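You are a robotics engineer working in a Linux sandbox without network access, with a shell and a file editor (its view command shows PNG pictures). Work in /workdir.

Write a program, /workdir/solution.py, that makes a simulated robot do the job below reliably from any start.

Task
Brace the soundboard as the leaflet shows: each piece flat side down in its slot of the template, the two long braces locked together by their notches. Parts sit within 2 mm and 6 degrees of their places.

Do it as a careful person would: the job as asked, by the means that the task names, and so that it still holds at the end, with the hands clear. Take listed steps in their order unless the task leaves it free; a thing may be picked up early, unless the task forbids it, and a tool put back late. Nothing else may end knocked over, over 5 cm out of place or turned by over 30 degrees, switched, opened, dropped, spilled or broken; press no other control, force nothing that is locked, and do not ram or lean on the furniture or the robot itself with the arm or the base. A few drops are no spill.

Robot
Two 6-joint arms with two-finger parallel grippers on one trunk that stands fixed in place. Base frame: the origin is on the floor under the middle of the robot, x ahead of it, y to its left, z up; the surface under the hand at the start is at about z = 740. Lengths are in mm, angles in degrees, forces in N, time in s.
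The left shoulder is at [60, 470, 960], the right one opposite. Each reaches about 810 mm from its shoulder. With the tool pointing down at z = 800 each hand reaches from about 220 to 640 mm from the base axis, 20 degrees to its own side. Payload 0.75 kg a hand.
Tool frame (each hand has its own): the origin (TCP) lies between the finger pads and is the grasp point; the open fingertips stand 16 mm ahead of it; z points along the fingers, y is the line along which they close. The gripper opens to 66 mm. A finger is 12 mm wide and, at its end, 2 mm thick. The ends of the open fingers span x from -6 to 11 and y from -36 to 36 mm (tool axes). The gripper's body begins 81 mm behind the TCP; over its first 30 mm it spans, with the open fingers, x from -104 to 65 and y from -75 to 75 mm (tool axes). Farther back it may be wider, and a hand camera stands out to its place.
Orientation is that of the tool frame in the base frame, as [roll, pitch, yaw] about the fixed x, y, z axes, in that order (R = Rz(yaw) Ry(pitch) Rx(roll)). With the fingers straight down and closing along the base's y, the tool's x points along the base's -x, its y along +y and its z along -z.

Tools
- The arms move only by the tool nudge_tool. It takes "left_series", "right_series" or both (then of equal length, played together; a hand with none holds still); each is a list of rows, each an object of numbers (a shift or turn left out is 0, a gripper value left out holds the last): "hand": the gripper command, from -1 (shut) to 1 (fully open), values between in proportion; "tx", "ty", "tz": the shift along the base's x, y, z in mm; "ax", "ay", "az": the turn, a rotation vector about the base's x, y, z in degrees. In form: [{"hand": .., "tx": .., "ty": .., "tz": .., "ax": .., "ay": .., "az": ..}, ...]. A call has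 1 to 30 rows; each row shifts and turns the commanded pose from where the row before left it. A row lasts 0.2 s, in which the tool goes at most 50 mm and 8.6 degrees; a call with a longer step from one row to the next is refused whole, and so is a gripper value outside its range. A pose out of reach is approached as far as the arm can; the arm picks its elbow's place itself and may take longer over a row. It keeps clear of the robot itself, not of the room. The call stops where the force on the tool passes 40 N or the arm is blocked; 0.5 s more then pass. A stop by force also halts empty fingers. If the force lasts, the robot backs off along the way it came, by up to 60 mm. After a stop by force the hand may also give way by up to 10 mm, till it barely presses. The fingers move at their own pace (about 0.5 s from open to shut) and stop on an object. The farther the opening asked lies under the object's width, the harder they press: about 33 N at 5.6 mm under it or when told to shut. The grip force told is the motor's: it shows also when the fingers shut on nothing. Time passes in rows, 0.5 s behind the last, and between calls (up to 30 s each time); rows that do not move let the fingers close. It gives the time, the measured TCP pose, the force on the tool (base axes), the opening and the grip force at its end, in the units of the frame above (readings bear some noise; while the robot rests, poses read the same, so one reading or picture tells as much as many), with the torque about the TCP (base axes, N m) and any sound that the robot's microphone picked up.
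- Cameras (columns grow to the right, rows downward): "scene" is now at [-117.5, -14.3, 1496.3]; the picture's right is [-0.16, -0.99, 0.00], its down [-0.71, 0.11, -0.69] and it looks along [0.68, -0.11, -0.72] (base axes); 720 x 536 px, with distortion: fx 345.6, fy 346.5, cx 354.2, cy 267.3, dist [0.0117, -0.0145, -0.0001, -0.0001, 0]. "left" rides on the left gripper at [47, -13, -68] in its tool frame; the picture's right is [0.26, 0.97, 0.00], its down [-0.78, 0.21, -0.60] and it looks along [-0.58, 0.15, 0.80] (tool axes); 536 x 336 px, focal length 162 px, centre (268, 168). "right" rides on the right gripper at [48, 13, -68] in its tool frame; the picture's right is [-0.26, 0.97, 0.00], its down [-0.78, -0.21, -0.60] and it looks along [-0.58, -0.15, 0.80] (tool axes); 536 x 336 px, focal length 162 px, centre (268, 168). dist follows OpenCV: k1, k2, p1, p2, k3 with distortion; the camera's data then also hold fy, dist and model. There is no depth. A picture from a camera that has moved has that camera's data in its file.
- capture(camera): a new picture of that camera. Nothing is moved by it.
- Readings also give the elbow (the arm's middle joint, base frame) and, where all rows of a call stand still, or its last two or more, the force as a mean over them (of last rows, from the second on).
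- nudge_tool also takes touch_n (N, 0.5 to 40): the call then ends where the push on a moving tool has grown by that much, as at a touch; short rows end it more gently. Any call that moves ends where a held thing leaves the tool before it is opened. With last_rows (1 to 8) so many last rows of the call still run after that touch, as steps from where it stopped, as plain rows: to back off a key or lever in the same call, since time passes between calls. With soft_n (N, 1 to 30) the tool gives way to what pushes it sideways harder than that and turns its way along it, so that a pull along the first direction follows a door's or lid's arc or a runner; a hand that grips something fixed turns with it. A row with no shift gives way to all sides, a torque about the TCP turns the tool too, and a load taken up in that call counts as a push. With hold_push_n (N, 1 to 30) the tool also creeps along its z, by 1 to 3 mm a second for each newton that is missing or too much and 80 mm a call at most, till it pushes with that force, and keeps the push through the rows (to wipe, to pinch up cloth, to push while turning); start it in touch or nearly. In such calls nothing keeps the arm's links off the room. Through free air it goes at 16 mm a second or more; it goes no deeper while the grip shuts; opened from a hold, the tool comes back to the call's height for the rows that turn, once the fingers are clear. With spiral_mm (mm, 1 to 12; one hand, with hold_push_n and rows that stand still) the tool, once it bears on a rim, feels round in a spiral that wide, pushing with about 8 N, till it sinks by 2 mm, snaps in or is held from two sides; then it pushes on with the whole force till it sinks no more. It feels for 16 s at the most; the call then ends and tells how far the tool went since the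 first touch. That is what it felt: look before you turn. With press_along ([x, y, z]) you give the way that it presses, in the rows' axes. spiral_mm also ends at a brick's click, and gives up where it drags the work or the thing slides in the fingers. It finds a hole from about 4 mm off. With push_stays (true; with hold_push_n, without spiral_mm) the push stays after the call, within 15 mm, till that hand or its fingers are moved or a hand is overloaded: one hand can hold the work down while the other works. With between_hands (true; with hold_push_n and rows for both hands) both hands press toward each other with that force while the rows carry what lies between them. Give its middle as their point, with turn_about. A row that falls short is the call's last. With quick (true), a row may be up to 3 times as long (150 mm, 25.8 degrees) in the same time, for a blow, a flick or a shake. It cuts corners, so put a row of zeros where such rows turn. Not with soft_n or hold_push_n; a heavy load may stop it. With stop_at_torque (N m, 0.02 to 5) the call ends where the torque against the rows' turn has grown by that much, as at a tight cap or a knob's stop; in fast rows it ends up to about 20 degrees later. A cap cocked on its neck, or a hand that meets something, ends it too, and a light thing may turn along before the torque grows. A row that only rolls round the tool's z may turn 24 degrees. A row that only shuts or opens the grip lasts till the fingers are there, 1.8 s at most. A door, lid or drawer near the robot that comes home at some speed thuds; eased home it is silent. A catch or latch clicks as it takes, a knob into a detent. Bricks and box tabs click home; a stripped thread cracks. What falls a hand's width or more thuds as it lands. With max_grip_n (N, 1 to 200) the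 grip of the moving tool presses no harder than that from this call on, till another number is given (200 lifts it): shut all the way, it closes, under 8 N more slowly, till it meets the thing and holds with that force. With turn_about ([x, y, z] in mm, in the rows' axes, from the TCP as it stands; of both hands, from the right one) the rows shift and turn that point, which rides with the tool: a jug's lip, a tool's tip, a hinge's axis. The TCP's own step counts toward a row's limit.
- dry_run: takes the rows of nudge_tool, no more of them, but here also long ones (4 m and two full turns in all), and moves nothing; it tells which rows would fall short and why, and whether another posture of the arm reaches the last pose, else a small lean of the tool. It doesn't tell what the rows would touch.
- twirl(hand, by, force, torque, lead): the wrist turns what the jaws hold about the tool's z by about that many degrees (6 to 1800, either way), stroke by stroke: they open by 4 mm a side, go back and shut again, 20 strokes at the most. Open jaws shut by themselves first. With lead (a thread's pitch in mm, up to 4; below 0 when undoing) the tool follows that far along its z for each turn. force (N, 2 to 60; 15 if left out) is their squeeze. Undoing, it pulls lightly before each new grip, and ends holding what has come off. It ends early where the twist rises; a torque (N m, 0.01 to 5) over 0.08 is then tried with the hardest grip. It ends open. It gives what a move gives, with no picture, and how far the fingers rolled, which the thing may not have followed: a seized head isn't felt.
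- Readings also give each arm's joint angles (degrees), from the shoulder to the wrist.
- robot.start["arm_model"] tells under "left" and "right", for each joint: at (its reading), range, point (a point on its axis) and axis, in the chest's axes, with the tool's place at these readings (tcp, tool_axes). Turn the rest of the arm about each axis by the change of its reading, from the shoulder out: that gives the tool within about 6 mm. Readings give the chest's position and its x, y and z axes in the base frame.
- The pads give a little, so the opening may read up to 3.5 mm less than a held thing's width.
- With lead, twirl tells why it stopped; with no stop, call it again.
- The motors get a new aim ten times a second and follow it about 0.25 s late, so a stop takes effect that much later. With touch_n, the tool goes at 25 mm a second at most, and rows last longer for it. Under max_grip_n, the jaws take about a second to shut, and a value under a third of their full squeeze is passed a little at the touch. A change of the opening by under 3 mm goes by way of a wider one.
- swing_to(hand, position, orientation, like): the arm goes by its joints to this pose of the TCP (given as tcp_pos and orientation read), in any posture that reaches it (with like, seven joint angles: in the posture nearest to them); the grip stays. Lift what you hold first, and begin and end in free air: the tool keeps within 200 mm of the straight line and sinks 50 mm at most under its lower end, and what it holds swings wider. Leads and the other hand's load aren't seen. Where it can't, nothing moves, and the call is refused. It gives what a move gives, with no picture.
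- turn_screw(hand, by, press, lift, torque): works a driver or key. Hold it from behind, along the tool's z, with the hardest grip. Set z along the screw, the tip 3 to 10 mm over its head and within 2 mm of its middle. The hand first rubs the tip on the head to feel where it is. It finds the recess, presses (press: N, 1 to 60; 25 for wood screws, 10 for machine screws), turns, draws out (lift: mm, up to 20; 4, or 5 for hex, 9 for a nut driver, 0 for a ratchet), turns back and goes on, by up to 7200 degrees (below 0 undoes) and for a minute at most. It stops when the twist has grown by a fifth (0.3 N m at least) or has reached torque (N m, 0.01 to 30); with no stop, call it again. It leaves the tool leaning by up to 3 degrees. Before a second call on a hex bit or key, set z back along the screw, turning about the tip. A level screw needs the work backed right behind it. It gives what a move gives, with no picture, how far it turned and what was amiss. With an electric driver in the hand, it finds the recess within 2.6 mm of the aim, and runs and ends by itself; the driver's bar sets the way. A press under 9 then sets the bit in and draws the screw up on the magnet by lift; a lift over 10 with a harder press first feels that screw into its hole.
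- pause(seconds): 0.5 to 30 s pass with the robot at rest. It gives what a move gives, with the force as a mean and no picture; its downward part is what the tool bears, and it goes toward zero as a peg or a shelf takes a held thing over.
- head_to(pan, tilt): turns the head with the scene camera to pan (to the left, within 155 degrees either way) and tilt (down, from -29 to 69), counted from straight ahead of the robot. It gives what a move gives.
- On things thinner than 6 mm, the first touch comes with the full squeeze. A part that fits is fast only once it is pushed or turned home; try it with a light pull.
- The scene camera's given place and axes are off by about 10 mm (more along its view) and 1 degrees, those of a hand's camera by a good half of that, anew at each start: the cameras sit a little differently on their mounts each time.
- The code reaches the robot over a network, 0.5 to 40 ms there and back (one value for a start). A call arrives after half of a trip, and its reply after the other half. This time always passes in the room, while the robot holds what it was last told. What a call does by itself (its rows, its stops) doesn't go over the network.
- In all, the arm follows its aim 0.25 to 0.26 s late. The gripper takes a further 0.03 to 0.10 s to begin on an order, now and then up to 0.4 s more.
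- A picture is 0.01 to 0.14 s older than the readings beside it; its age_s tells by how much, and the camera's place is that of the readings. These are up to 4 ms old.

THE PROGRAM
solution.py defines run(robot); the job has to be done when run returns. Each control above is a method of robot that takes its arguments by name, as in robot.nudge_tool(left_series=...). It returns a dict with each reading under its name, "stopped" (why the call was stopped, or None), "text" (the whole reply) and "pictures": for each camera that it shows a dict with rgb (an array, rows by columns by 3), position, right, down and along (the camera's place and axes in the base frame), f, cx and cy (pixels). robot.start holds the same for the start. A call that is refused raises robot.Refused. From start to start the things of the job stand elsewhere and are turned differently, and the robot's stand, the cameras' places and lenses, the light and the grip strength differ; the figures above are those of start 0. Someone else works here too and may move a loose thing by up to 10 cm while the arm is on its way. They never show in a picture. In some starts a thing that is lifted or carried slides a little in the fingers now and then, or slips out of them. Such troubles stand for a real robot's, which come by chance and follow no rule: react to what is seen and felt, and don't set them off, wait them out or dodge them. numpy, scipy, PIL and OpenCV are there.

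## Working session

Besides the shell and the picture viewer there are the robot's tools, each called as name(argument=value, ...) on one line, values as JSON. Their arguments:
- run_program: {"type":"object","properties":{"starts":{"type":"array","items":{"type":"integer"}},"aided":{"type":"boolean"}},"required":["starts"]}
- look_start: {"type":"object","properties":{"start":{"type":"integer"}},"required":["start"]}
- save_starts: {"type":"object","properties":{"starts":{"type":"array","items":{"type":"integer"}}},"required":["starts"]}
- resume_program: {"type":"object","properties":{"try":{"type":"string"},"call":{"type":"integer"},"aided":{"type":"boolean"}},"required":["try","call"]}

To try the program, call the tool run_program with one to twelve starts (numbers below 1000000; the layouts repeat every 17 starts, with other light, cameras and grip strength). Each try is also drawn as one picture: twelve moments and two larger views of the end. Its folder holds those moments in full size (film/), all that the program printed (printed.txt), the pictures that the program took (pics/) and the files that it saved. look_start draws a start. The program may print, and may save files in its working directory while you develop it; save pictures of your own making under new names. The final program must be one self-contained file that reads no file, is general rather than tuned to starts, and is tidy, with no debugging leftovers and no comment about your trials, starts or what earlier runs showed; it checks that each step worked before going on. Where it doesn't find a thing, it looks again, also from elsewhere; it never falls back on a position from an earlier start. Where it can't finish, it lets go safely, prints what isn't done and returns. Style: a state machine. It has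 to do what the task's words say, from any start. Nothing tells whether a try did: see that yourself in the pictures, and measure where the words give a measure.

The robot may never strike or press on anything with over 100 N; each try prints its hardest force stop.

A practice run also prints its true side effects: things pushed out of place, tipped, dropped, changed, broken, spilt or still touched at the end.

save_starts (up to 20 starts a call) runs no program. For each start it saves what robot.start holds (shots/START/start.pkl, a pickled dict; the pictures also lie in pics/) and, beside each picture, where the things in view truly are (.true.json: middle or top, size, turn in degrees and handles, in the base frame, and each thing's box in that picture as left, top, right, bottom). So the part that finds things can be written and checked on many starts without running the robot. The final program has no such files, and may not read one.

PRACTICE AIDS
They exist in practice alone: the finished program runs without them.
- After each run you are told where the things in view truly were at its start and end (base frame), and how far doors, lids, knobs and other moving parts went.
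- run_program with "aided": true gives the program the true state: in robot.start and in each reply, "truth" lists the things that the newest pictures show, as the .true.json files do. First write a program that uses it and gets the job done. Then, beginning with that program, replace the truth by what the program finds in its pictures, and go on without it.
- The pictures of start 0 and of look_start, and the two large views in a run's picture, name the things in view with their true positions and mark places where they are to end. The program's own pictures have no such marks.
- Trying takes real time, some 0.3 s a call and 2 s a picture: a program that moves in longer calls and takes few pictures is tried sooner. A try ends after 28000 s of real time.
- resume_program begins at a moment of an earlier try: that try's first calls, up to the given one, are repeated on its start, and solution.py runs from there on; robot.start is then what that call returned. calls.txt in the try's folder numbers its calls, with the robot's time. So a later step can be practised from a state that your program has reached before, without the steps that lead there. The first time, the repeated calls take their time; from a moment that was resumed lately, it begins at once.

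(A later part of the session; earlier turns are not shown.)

View /workdir/tmp/v.png

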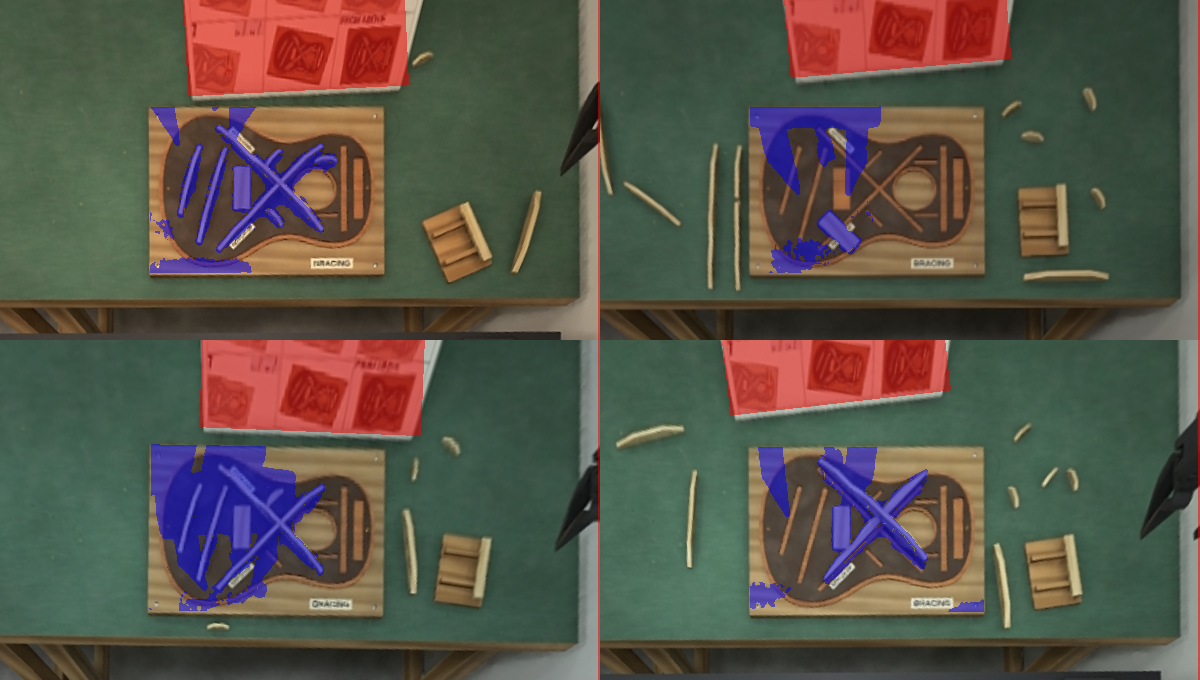

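```bash
cd /workdir; wc -l src/*.py
```

```text
  107 src/a_geo.py
   46 src/b_kin.py
  141 src/c_view.py
  208 src/d_template.py
   94 src/e_solid.py
  225 src/f_piece.py
  279 src/g_arm.py
  152 src/h_bench.py
  187 src/i_rig.py
  149 src/j_plan.py
  282 src/k_skill.py
  186 src/l_job.py
 2056 total
```

```bash
cd /workdir; cat src/k_skill.py
```

```text
# ----------------------------------------------------------------------------
# Finding out exactly how a piece lies
# ----------------------------------------------------------------------------

LYING = spread_of(4, 4, 0.7, 1, 0.3, 4)
ANYHOW = spread_of(4, 4, 4, 8, 5, 5)
IN_HAND = spread_of(3, 0.4, 1.5, 0.8, 3, 0.5)
IN_SLOT = spread_of(2, 2, 2, 5, 2, 2)


class Lost(Trouble):
    """A piece isn't where it was thought to be."""

    def __init__(self, piece):
        super().__init__(f"the {piece.kind} isn't where it should be")


def measure(rig, piece, views, expected, spread):
    """The piece's pose by these views, searched for about the expected one."""
    shape, others = piece.shape, rig.neighbours(piece)
    fit = Fit(shape, views, expected, expected, spread, others)
    for seed in range(2):
        if fit.share > 0.85:
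            break
        start = settle(shape, views, expected, spread * (1 + 2 * seed), seed=seed)[0]
        fit = max(fit, Fit(shape, views, start, expected, spread, others), key=lambda each: each.worth)
    return fit


def sure(fit, piece):
    if fit.share < 0.55:
        raise Lost(piece)
    return fit


def another_view(rig, piece, spread, views):
    """These views and, where there is a place for it, one more from elsewhere."""
    arm = rig.nearest(piece.pose[:3, 3])
    rig.park(rig.other(arm))
    view = rig.view_of(arm, piece, spread, lambda camera: all(norm(camera.eye - other.eye) > 70 for other in views))
    return views + [view] if view else views


def hunt(rig, piece, places):
    """Look closely for a piece over these places, however it may lie; whether it is there."""
    views = []
    for _ in range(3):
        views = another_view(rig, piece, ANYHOW, views)
    found = candidates(piece.shape, views + [rig.scene], places, stances(piece.kind), 4) if views else []
    fit = max((measure(rig, piece, views, pose, ANYHOW) for pose, _ in found), key=lambda each: each.worth, default=None)
    if not fit or fit.share < 0.7:
        return False
    piece.pose, piece.views = fit.pose, views
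    return True


def from_the_side(piece, camera):
    x, y, z = apply(inverse(piece.pose), camera.eye)
    return abs(y) > max(0.6 * z, 1.2 * abs(x))


def examine(rig, piece):
    """Look closely at a piece that stands upright; of a long brace, find which way it lies."""
    arm, notch = rig.nearest(piece.pose[:3, 3]), piece.shape.notch
    rig.park(rig.other(arm))
    view = rig.view_of(arm, piece, LYING, lambda camera: not notch or from_the_side(piece, camera))
    if not view:
        raise Lost(piece)
    fits = [measure(rig, piece, [view], piece.pose @ turn("z", yaw), LYING) for yaw in ((0, 180) if notch else (0,))]
    fit = sure(max(fits, key=lambda each: each.worth), piece)
    piece.pose, piece.views = fit.pose, [view]
    if notch and not any(other.told_apart for other in rig.pieces):
        tell_apart(rig, piece, arm, fit.views[0])


def tell_apart(rig, piece, arm, view):
    """See whether this long brace has its notch on top or below; the other one is of the other kind."""
    def shows_notch(camera):
        return from_the_side(piece, camera) and camera.sees(notch_pixels(camera, piece.pose)).all()

    if not shows_notch(view):
        view = rig.view_of(arm, piece, LYING, shows_notch)
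        if not view:
            raise Trouble("the notch can't be looked at")
        view = sure(measure(rig, piece, [view], piece.pose, spread_of(*[0.01] * 6)), piece).views[0]
    above, below = notch_contrasts(view, piece.pose)
    for other in rig.pieces:
        if other.shape.notch:
            other.kind = "notched long brace" if (above > below) == (other is piece) else "lapped long brace"
            other.told_apart = True


def inspect(rig, arm, second_view=lambda spread: None):
    """Measure how the piece lies in the hand, by the hand's own camera and a second view."""
    piece, own = arm.load, rig.look(arm)
    arm.adopt(own)
    expected = piece.pose = arm.pose @ arm.hold
    fit = measure(rig, piece, [own], expected, IN_HAND)
    view = second_view(fit.spread)
    if view:
        fit = measure(rig, piece, [own, view], expected, IN_HAND)
    arm.adopt(sure(fit, piece).views[0])
    piece.pose, arm.hold = fit.pose, inverse(arm.pose) @ fit.pose


def misfit(shape, pose, goal):
    """How far a piece's corners are off their places at most, sideways, and their heights over them, lowest first."""
    corners = shape.corners[::2]
    miss = apply(inverse(goal) @ pose, corners) - corners
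    return abs(miss[:, :2]).max(), np.sort(miss[:, 2])


def seated(rig, piece, views):
    """Whether a piece lies on the floor of its slot, as its pose says; more views are taken till that is clear."""
    goal = piece.pose
    for more in (2, 1, 0):
        fit = measure(rig, piece, views, goal, IN_SLOT)
        sideways, heights = misfit(piece.shape, fit.pose, goal)
        debug_check(piece, fit, goal, sideways, heights)
        if fit.share > 0.55 and sideways < 1.8 and heights[-1] < 1.4 and (piece.shape.blur(fit.spread) < 0.75 or not more):
            return True
        if more:
            views = another_view(rig, piece, fit.spread if fit.share > 0.55 else IN_SLOT, views)
    piece.pose, piece.views = sure(fit, piece).pose, views
    return False


# ----------------------------------------------------------------------------
# Handling a piece
# ----------------------------------------------------------------------------

DOWN = np.array([0, 0, -1.0])


def take(rig, piece, move):
    arm, shape = move.grip.arm, piece.shape
    rig.park(rig.other(arm))
    rig.travel(arm, raised(piece.pose @ move.approach.tool, 30))
    spread = ANYHOW if piece.views[1:] else LYING
    fit = sure(measure(rig, piece, piece.views + [rig.look(arm)], piece.pose, spread), piece)
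    if len(fit.hits[-1]) < 0.5 * fit.shown[-1]:
        raise Lost(piece)
    arm.adopt(fit.views[-1])
    piece.pose, piece.views = fit.pose, []
    tool, relief = piece.pose @ move.approach.tool, rig.relief(piece)
    arm.set_fingers(move.approach.opening)
    sunk = -relief.over(relief.known, apply(tool, finger_points(move.approach.opening))).min()
    arm.glide(raised(tool, 16), within=1.5)
    arm.glide(raised(tool, max(sunk, 0)), pace=4, within=0.9 if shape.thin else 1.3, tries=3)
    if sunk > 0:
        arm.press([(tool, 2 * DOWN, 4)])
    debug("grasp", rig, arm, tool)
    if apply(arm.pose, FINGERTIP)[2] - apply(tool, FINGERTIP)[2] > max(sunk, 0) + (1.6 if shape.thin else 3):
        raise Trouble(f"something keeps the fingers off the {piece.kind}")
    arm.set_fingers(0)
    if not arm.grips(shape):
        raise Trouble(f"the fingers missed the {piece.kind}")
    seen = offset(move.approach.tool, inverse(piece.pose) @ arm.pose)
    arm.load, arm.hold = piece, inverse(move.grip.pose @ twist(seen * [1, 0, 1, 0, 1, 0]))
    arm.rise(15)


def let_go(arm, pose):
    """Open the fingers on a piece that will come to rest at this pose, and withdraw."""
    piece = arm.load
    arm.relax()
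    arm.set_fingers(piece.shape.width + LEAVING_GAP)
    piece.pose, arm.load = pose, None
    arm.rise(22)
    arm.set_fingers(FULLY_OPEN)


def set_down(rig, arm, pose):
    tool = pose @ inverse(arm.hold)
    rig.park(rig.other(arm))
    rig.travel(arm, raised(tool, 14))
    arm.adopt(rig.look(arm))
    arm.glide(raised(tool, 6), pace=3, within=1.5)
    arm.press([(tool, 3 * DOWN, 8), (tool, 3 * DOWN, 2)])
    debug("down", rig, arm, pose)
    let_go(arm, pose)


class Insertion:
    """Dips a corner of a piece into its slot, pushes it into the slot's corner, and lays the piece flat."""

    def __init__(self, rig, move, attempt):
        self.rig, self.arm, self.goal, self.last_lean = rig, move.grip.arm, move.goal, move.lean
        self.shape = self.arm.load.shape
        relief = rig.relief()
        rooms = [(self.room(way, relief), way) for way in dips(self.shape, inverse(self.arm.hold), move.lean)]
        rooms = sorted((entry for entry in rooms if entry[0] > -3), reverse=True)
        if not rooms:
            raise Trouble(f"the {self.arm.load.kind} can't be put in from this grip")
        self.lean, self.pitch = rooms[attempt % max(1, sum(room > 2 for room, _ in rooms))][1]
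        self.along, self.across = np.sign(self.pitch) * self.goal[:3, 0], -np.sign(self.lean) * self.goal[:3, 1]

    def room(self, way, relief):
        """The room that this way of dipping leaves the joints; less where the fingers come close to other pieces."""
        low, high = self.tool(*way, (1, 1), 1), self.tool(*way, (2, 2), 13)
        close = relief.over(relief.known, apply(low, finger_points(self.arm.opening + 3))).min() < -0.5
        return min(self.arm.solve(low)[1], self.arm.solve(high)[1], 1 if close else np.inf)

    def tool(self, lean, pitch, inward=(0, 0), height=0.0):
        at = shift(-np.sign(pitch) * inward[0], np.sign(lean) * inward[1], height)
        return self.goal @ at @ tipped(self.shape, lean, pitch) @ inverse(self.arm.hold)

    def tipped_at(self, inward, height):
        return self.tool(self.lean, self.pitch, inward, height)

    def hover(self, inward, height):
        rig, arm = self.rig, self.arm
        rig.park(rig.other(arm))
        rig.travel(arm, self.tipped_at(inward, height + 7))
        inspect(rig, arm, lambda spread: rig.view_of(rig.other(arm), arm.load, spread))
        arm.glide(self.tipped_at(inward, height + 3), pace=3, within=0.9 if inward[0] else 0.7)
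        debug("hover", rig, arm, self.goal)

    def lay_thin(self):
        """Lead one end into the slot's end. The piece then turns flat between the fingers as they come down."""
        arm, along, across = self.arm, self.along, self.across
        self.hover((4, 2.5), SLOT_DEPTH)
        arm.press([(self.tipped_at((4, 2.5), 0.5), 1.5 * DOWN, 7),
                   (self.tipped_at((4, -0.5), 0.5), 1.5 * DOWN + 4 * across, 7),
                   (self.tool(0, self.pitch, (4, 0)), 2 * DOWN + 3 * across, 6),
                   (self.tool(0, self.pitch), 2 * DOWN + 3 * along + across, 7)])
        debug("corner", self.rig, arm, self.goal)
        tool = self.tool(0, self.pitch, (THIN_DIP * np.tan(abs(self.pitch) * DEG / 2), 0))
        over_template = apply(tool, finger_points(arm.opening))[:, 2].min() - FLOOR_Z - SLOT_DEPTH
        tool = raised(tool, -over_template)
        arm.press([(self.tool(0, self.pitch), 2 * DOWN + 3 * along + across, 1),
                   (tool, 4 * DOWN + 2 * along, 9), (tool, 6 * DOWN + 2 * along, 3)])
        debug("flat", self.rig, arm, tool @ arm.hold)

    def into_corner(self):
        self.hover((2, 2), SLOT_DEPTH)
        self.arm.press([(self.tipped_at((2, 2), 1.5), 3.5 * DOWN, 7),
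                        (self.tipped_at((0, 2), 1.5), 3.5 * DOWN + 4 * self.along, 6),
                        (self.tipped_at((0, 0), 0.5), 3.5 * DOWN + 2 * self.along + 4 * self.across, 7)])
        debug("corner", self.rig, self.arm, self.goal)

    def over_notch(self):
        """Lead the lapped brace into the other's notch, and feel along for its own."""
        arm, across = self.arm, self.across
        self.hover((0, 1.5), 2 * NOTCH_DEPTH)
        arm.press([(self.tipped_at((0, 1.5), 14.5), 3 * DOWN, 6),
                   (self.tipped_at((0, 0.5), 13), 3 * DOWN + 3 * across, 5),
                   (self.tipped_at((0, 0.5), 6), 3 * DOWN + 2 * across, 6)])
        for way in (1, -1, 2, -2, 3, -3):
            debug("notch", self.rig, arm, self.goal)
            if (inverse(self.goal) @ arm.pose @ arm.hold)[2, 3] < 5.5:
                break
            arm.press([(self.tipped_at((0, 0.5), 6), 3 * DOWN + across, 1),
                       (self.tipped_at((-way, 0.5), 6), 3 * DOWN + across + 1.5 * np.sign(way) * self.along, 8)])
        self.along = np.zeros(3)
        arm.press([(self.tipped_at((0, 1), 1.5), 3.5 * DOWN, 5), (self.tipped_at((0, 0.5), 1), 3.5 * DOWN + 3 * across, 4)])
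        debug("corner", self.rig, arm, self.goal)

    def stand_up(self):
        """Bring the brace upright in the slot's corner; whether it is in far enough to be let go."""
        rig, arm = self.rig, self.arm
        flat = self.tool(self.last_lean, 0)
        arm.press([(self.tipped_at((0, 0), 0.5), 3.5 * DOWN + 2 * self.along + 4 * self.across, 1),
                   (flat, 5 * DOWN + self.along + 1.5 * self.across, 8), (flat, 6 * DOWN, 3)])
        debug("flat", rig, arm, self.goal)
        arm.relax()
        inspect(rig, arm, lambda spread: rig.look(rig.other(arm)))
        debug("seen", rig, arm, self.goal)
        sideways, heights = misfit(self.shape, arm.load.pose, self.goal)
        return heights[:2].mean() < 1.9 and sideways < 1.8 + abs(self.last_lean) / 15 and (self.last_lean or heights[-1] < 2)

    def run(self):
        if self.shape.thin:
            self.lay_thin()
            return True
        if self.shape.notch == "down":
            self.over_notch()
        else:
            self.into_corner()
        return self.stand_up()
```

```bash
cd /workdir; cat src/g_arm.py src/a_geo.py
```

```text
# ----------------------------------------------------------------------------
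# An arm. Its readings are off by a shift of its base, a turn of each joint and
# a slip of the camera's mount; these are learnt from views of the template.
# ----------------------------------------------------------------------------

ERROR_SIZE = np.r_[10, 10, 4, [3] * 6, [4] * 3, [0.6] * 3]
MODEL_SPREAD = spread_of(0.6, 0.6, 0.6, 0.17, 0.17, 0.17)
# A joint gives to a torque (N m a degree), and its friction (degrees) grows with the weight on it
STIFFNESS = np.array([1.4, 3.5, 3.5, 0.8, 1.2, 0.2])
FRICTION = np.array([0.28, 0.15, 0.28, 0.12, 0.13, 0.3])
ROW_SHIFT, ROW_TURN, MOST_ROWS = 45.0, 8.0, 30
FULLY_OPEN = 66.0
DOWN, NO_FORCE = np.array([0, 0, -1.0]), np.zeros(3)


class Trouble(Exception):
    """A step didn't work."""


class Arm:
    def __init__(self, rig, side):
        self.rig, self.side = rig, side
        self.error, self.doubt = np.zeros(15), np.diag(ERROR_SIZE ** 2)
        self.sightings, self.fingertips = [], None
        self.correction = np.eye(4)
        self.load = self.hold = None
        self.trims, self.ways, self.pushing = np.zeros((2, 6)), np.zeros(6), None
        self.command = self.read_pose

    def reading(self, name):
        return self.rig.reading[f"{self.side}_{name}"]

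    @property
    def opening(self):
        return self.reading("opening")

    @property
    def read_pose(self):
        rotation = Rotation.from_euler("xyz", self.reading("orientation"), degrees=True).as_matrix()
        return frame(rotation, self.reading("tcp_pos"))

    @property
    def q(self):
        rounded, exact = np.delete(self.reading("joint angles"), 2), joints_for(self.side, self.read_pose)
        return exact if exact is not None and abs(exact - rounded).max() < 1 else rounded

    def tool_at(self, q, error=None):
        error = self.error if error is None else error
        return shift(*error[:3]) @ forward(self.side, q + error[3:9])

    def mount(self, error=None):
        return MOUNT[self.side] @ twist((self.error if error is None else error)[9:])

    def camera_at(self, q, error=None):
        return self.tool_at(q, error) @ self.mount(error)

    @property
    def pose(self):
        """Where the tool truly is."""
        return self.correction @ self.tool_at(self.q)

    def solve(self, pose):
        """The readings with which the tool truly stands at this pose, and the room that this leaves the joints."""
        q = joints_for(self.side, shift(*-self.error[:3]) @ inverse(self.correction) @ pose)
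        if q is None:
            return None, -np.inf
        q = q - self.error[3:9]
        return q, min(2 * (JOINT_MAX[1] - q[1]), 0.5 * (JOINT_MAX[5] - 8 - abs(q[5])), 100 - abs(q[0]),
                      q[2] - 20, 160 - q[2], 75 - abs(q[3]), q[4] - 12, 122 - q[4])

    def joints(self, pose, margin=0.0):
        q, room = self.solve(pose)
        return q if room > margin else None

    def lifted(self, q, height):
        """The readings with the tool that much higher; a stretched arm draws in for it."""
        pose = forward(self.side, q)
        wrist = pose[:3, 3] - HAND * pose[:3, 2] - shoulder(self.side)
        reach = max(norm(wrist), 585.0)
        inward = min(1.0, np.sqrt(max(reach ** 2 - (wrist[2] + height) ** 2, 0)) / norm(wrist[:2])) - 1
        return joints_for(self.side, shift(*inward * wrist[:2], height) @ pose)

    def camera_spread(self):
        q = self.q
        camera = self.camera_at(q)
        slope = jacobian(lambda error: offset(camera, self.camera_at(q, error)), self.error)[1]
        return 2 * (slope @ self.doubt @ slope.T + MODEL_SPREAD)

    def learn(self, view):
        """Take a view that the template has located into the model of the arm's errors."""
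        if (np.sqrt(np.diag(view.spread)) < [0.7, 0.7, 0.7, 0.2, 0.2, 0.2]).all():
            weights = np.linalg.cholesky(np.linalg.inv(view.spread + MODEL_SPREAD)).T
            apart = [sighting for sighting in self.sightings if abs(sighting[0] - view.q).max() > 4]
            self.sightings = apart + [(view.q, view.pose, weights)]
            self.refit()

    def refit(self):
        def misses(error):
            parts = [weights @ offset(seen, self.camera_at(q, error)) for q, seen, weights in self.sightings]
            if self.fingertips:
                view, points, pixels, normals = self.fingertips
                parts.append(((view.project(points, self.mount(error)) - pixels) * normals).sum(1) / 0.6)
            return np.concatenate(parts)

        prior = np.diag(ERROR_SIZE ** -2.0)
        for rounds in range(3 if len(self.sightings) < 8 else 1):
            value, slope = jacobian(misses, self.error)
            weight = 1 / (1 + (value / 3) ** 2) if rounds or len(self.sightings) >= 8 else np.ones(len(value))
            self.doubt = np.linalg.inv((slope.T * weight) @ slope + prior)
            self.error = self.error - self.doubt @ (slope.T @ (weight * value) + prior @ self.error)

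    def find_fingertips(self, views):
        """Learn the camera's mount from the fingertips, which stand still while the background changes."""
        view = copy.copy(views[0])
        view.rgb = np.percentile([each.rgb for each in views], 80, axis=0).astype(np.float32)
        for reach in (8, 5, 3, 2):
            view.pose = self.mount()
            edges = fingertip_edges(view, self.opening, reach)
            if edges:
                self.fingertips = (view, *edges)
                self.refit()

    def adopt(self, view):
        """Trust this view of the arm's own camera over the model, while the arm stays near."""
        self.correction = view.pose @ inverse(self.camera_at(view.q))

    def parts(self):
        pose = self.pose
        return ([apply(pose, part) for part in finger_parts(self.opening) + body_parts(self.side)]
                + [part + self.error[:3] for part in arm_parts(self.side, self.q + self.error[3:9])])

    def grips(self, shape):
        return abs(self.opening - shape.width + 1.2) < 2.8

    def points(self):
        """Points all over the hand and its load, in the tool's frame."""
        points = np.vstack([finger_points(self.opening), body_points(self.side)])
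        return np.vstack([points, apply(self.hold, self.load.shape.bulk)]) if self.load else points

    def solid(self):
        """Points all over the hand and the arm, to keep away from."""
        limbs = [filled(part, (12, 4, 4)) for part in self.parts()[-2:]]
        return cKDTree(np.vstack([apply(self.pose, self.points()), *limbs]))

    # Moving

    def lead(self, q, ways):
        """How far the joints' aims must lie from these readings, to reach them going these ways."""
        top, elbow, wrist, tool = (link[:3, 3] for link in links(self.side, q))
        out, weight = turn("z", SIDE[self.side] * q[0])[:3, 0], 0.8 * wrist + 0.2 * tool
        sag = np.array([0, (weight - top) @ out / 392, (weight - elbow) @ out / 520, 0, (tool - wrist) @ out / 700, 0])
        return ways * (FRICTION + 0.55 * abs(sag)) - sag + (self.trims * [ways < 0, ways > 0]).sum(0)

    def loaded(self, q, force):
        """How far the joints' aims must lead for the fingertips to push with this force."""
        slope = jacobian(lambda angles: apply(forward(self.side, angles), FINGERTIP), q)[1]
        return slope.T @ force / 1000 / DEG / STIFFNESS

    def aimed(self, aim):
        return forward(self.side, np.clip(aim, JOINT_MIN + [0, 0, 10, 0, 0, 0.5], JOINT_MAX - 0.2))

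    def swing(self, q):
        """Go by the joints to these readings; this also fixes the commanded pose anew."""
        self.ways, self.pushing = np.sign(q - self.q) * (abs(q - self.q) > 0.03), None
        aim = q + self.lead(q, self.ways)
        command = self.aimed(aim)
        stopped = self.rig.call("swing_to", hand=self.side, position=command[:3, 3].tolist(),
                                orientation=Rotation.from_matrix(command[:3, :3]).as_euler("xyz", True).tolist(),
                                like=np.insert(aim, 2, 0).tolist())
        self.command = self.read_pose if stopped else command
        if stopped:
            raise Trouble(f"the {self.side} arm {stopped}")

    def play(self, commands):
        """Command these poses row by row."""
        rows, last = [], self.command
        for command in commands:
            step = difference(last, command)
            count = int(np.ceil(max(norm(step[:3]) / ROW_SHIFT, norm(step[3:]) / ROW_TURN, 1)))
            rows += [dict(zip(("tx", "ty", "tz", "ax", "ay", "az"), map(float, step / count)))] * count
            last = command
        for done in range(0, len(rows), MOST_ROWS):
            stopped = self.rig.call("nudge_tool", **{f"{self.side}_series": rows[done:done + MOST_ROWS]})
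            if stopped:
                self.swing(self.q)
                raise Trouble(f"the {self.side} arm {stopped}")
        self.command = last

    def follow(self, path, forces=None):
        """Go on from the first of these readings; with forces, the shoulder bears down unless the path clearly rises."""
        commands = []
        for i in range(1, len(path)):
            ahead = path[min(i + 2, len(path) - 1)] - path[max(i - 2, 0)]
            self.ways = np.where(abs(ahead) > 0.03, np.sign(ahead), self.ways)
            if forces and ahead[1] > -0.6:
                self.ways[1] = 1
            push = self.loaded(path[i], forces[i]) if forces else 0
            commands.append(self.aimed(path[i] + self.lead(path[i], self.ways) + push))
        self.play(commands + commands[-1:])

    def move(self, path):
        self.ways, self.pushing = np.zeros(6), None
        self.follow([self.q, *path])
        if abs(path[-1] - self.q).max() > 2:
            self.swing(path[-1])

    def line(self, pose, pace):
        """Joint readings along the straight way to a pose, pace mm to a row."""
        start = self.pose
        step = difference(start, pose)
        count = int(np.ceil(max(norm(step[:3]), 3 * norm(step[3:])) / pace)) + 1
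        path = [self.joints(moved(start, step * part), -6) for part in eased(count)]
        if any(q is None for q in path):
            raise Trouble(f"the {self.side} arm can't reach there")
        return path

    def glide(self, pose, pace=8.0, within=None, tries=5):
        """Go straight to a pose; with within, correct till the fingertips are that near."""
        path = self.line(pose, pace)
        self.move(path)
        for _ in range(tries if within else 0):
            miss = difference(self.pose @ shift(*FINGERTIP), pose @ shift(*FINGERTIP))
            if norm(miss[:3]) < within and norm(miss[3:]) < 0.5 * within:
                break
            self.swing(path[-1])
            self.trims = np.clip(self.trims + 0.3 * (path[-1] - self.q) * [self.ways < 0, self.ways > 0], -0.25, 0.25)

    def rise(self, height):
        self.move([self.lifted(self.q, height * part) for part in eased(int(height / 3.5) + 1)])

    def press(self, stations):
        """Go through stations of (pose, force, rows) in touch with the work, pushing with those forces."""
        pose, force = self.pushing or (self.pose, NO_FORCE)
        path, forces = [self.joints(pose, -20)], [force]
        self.ways = self.ways * bool(self.pushing)
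        for next_pose, next_force, rows in stations:
            for part in np.arange(1, rows + 1) / rows:
                path.append(self.joints(moved(pose, part * difference(pose, next_pose)), -6))
                forces.append(force + part * (next_force - force))
            pose, force = next_pose, np.asarray(next_force, float)
        if any(q is None for q in path):
            raise Trouble(f"the {self.side} arm can't reach there")
        self.follow(path, forces)
        self.pushing = pose, force

    def ease(self):
        """Stop pushing, but for a light bearing down; friction keeps the joints where they are."""
        self.ways, self.pushing = np.zeros(6), None
        self.follow([self.q] * 2, [DOWN] * 2)

    def hangs(self, pose):
        """How far the fingertips are above their place at this pose."""
        return (apply(self.pose, FINGERTIP) - apply(pose, FINGERTIP))[2]

    def set_fingers(self, opening):
        row = {"hand": float(np.clip(2 * opening / FULLY_OPEN - 1, -1, 1))}
        self.rig.call("nudge_tool", **{f"{self.side}_series": [row, {"tx": 0}, {"tx": 0}]})


def eased(count):
    """The shares of a way after each of so many rows, slow at both ends."""
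    time = np.arange(1, count + 1) / count
    return time - 0.8 * np.sin(2 * np.pi * time) / (2 * np.pi)


def swivelled(tool, slide):
    """The tool turned about the wrist so that the fingertips go that far sideways; the wrist has the least friction."""
    wrist = apply(tool, (0, 0, -HAND))
    lever = apply(tool, FINGERTIP) - wrist
    slide = np.r_[slide[:2], -(slide[:2] @ lever[:2]) / lever[2]]
    return twist(np.r_[wrist, np.cross(lever, slide) / (lever @ lever) / DEG]) @ shift(*-wrist) @ tool


def tool_pose(tip, heading, pitch=0.0, lean=0.0):
    """The tool with its fingertips at tip. Its camera looks toward heading, where pitch turns the fingers too;
    lean turns them to the left of that."""
    return flat_pose(*tip, heading) @ turn("x", lean) @ turn("y", -pitch) @ POINTING_DOWN @ shift(*-FINGERTIP)


import copy
from collections import Counter, namedtuple
from functools import lru_cache

import numpy as np
import cv2
from scipy import ndimage
from scipy.interpolate import CubicSpline
from scipy.linalg import block_diag
from scipy.spatial import ConvexHull, cKDTree
from scipy.spatial.transform import Rotation

DEG = np.pi / 180


# ----------------------------------------------------------------------------
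# Rigid motions, as 4 x 4 matrices in mm
# ----------------------------------------------------------------------------

def frame(rotation=None, origin=(0, 0, 0)):
    pose = np.eye(4)
    if rotation is not None:
        pose[:3, :3] = rotation
    pose[:3, 3] = origin
    return pose


def shift(x=0.0, y=0.0, z=0.0):
    return frame(None, (x, y, z))


def turn(axis, degrees):
    c, s = np.cos(degrees * DEG), np.sin(degrees * DEG)
    i, j = {"x": (1, 2), "y": (2, 0), "z": (0, 1)}[axis]
    pose = np.eye(4)
    pose[i, i], pose[i, j], pose[j, i], pose[j, j] = c, -s, s, c
    return pose


def flat_pose(x, y, z, yaw):
    return shift(x, y, z) @ turn("z", yaw)


def inverse(pose):
    return frame(pose[:3, :3].T, -pose[:3, :3].T @ pose[:3, 3])


def apply(pose, points):
    return np.asarray(points) @ pose[:3, :3].T + pose[:3, 3]


def twist(step):
    """The motion of a step: three shifts in mm and a rotation vector in degrees."""
    return frame(cv2.Rodrigues(np.asarray(step[3:], float) * DEG)[0], step[:3])


def twists(steps):
    poses = np.tile(np.eye(4), (len(steps), 1, 1))
    poses[:, :3, :3] = Rotation.from_rotvec(steps[:, 3:], degrees=True).as_matrix()
    poses[:, :3, 3] = steps[:, :3]
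    return poses


def rotation_vector(matrix):
    return Rotation.from_matrix(matrix).as_rotvec(degrees=True)


def offset(start, end):
    """The step from start to end, in the axes of start."""
    motion = inverse(start) @ end
    return np.r_[motion[:3, 3], rotation_vector(motion[:3, :3])]


def difference(start, end):
    """The step from start to end, in the base's axes."""
    return np.r_[end[:3, 3] - start[:3, 3], rotation_vector(end[:3, :3] @ start[:3, :3].T)]


def moved(pose, step):
    """The pose after a step in the base's axes."""
    return frame(twist(step)[:3, :3] @ pose[:3, :3], pose[:3, 3] + step[:3])


def raised(pose, height):
    return shift(z=height) @ pose


def yaw_of(pose):
    return np.arctan2(pose[1, 0], pose[0, 0]) / DEG


def wrap(degrees, period=360):
    return (degrees + period / 2) % period - period / 2


def norm(vector):
    return float(np.linalg.norm(vector))


def first(entries):
    return entries[0]


def unit(vectors):
    return vectors / np.maximum(np.linalg.norm(vectors, axis=-1, keepdims=True), 1e-9)
```

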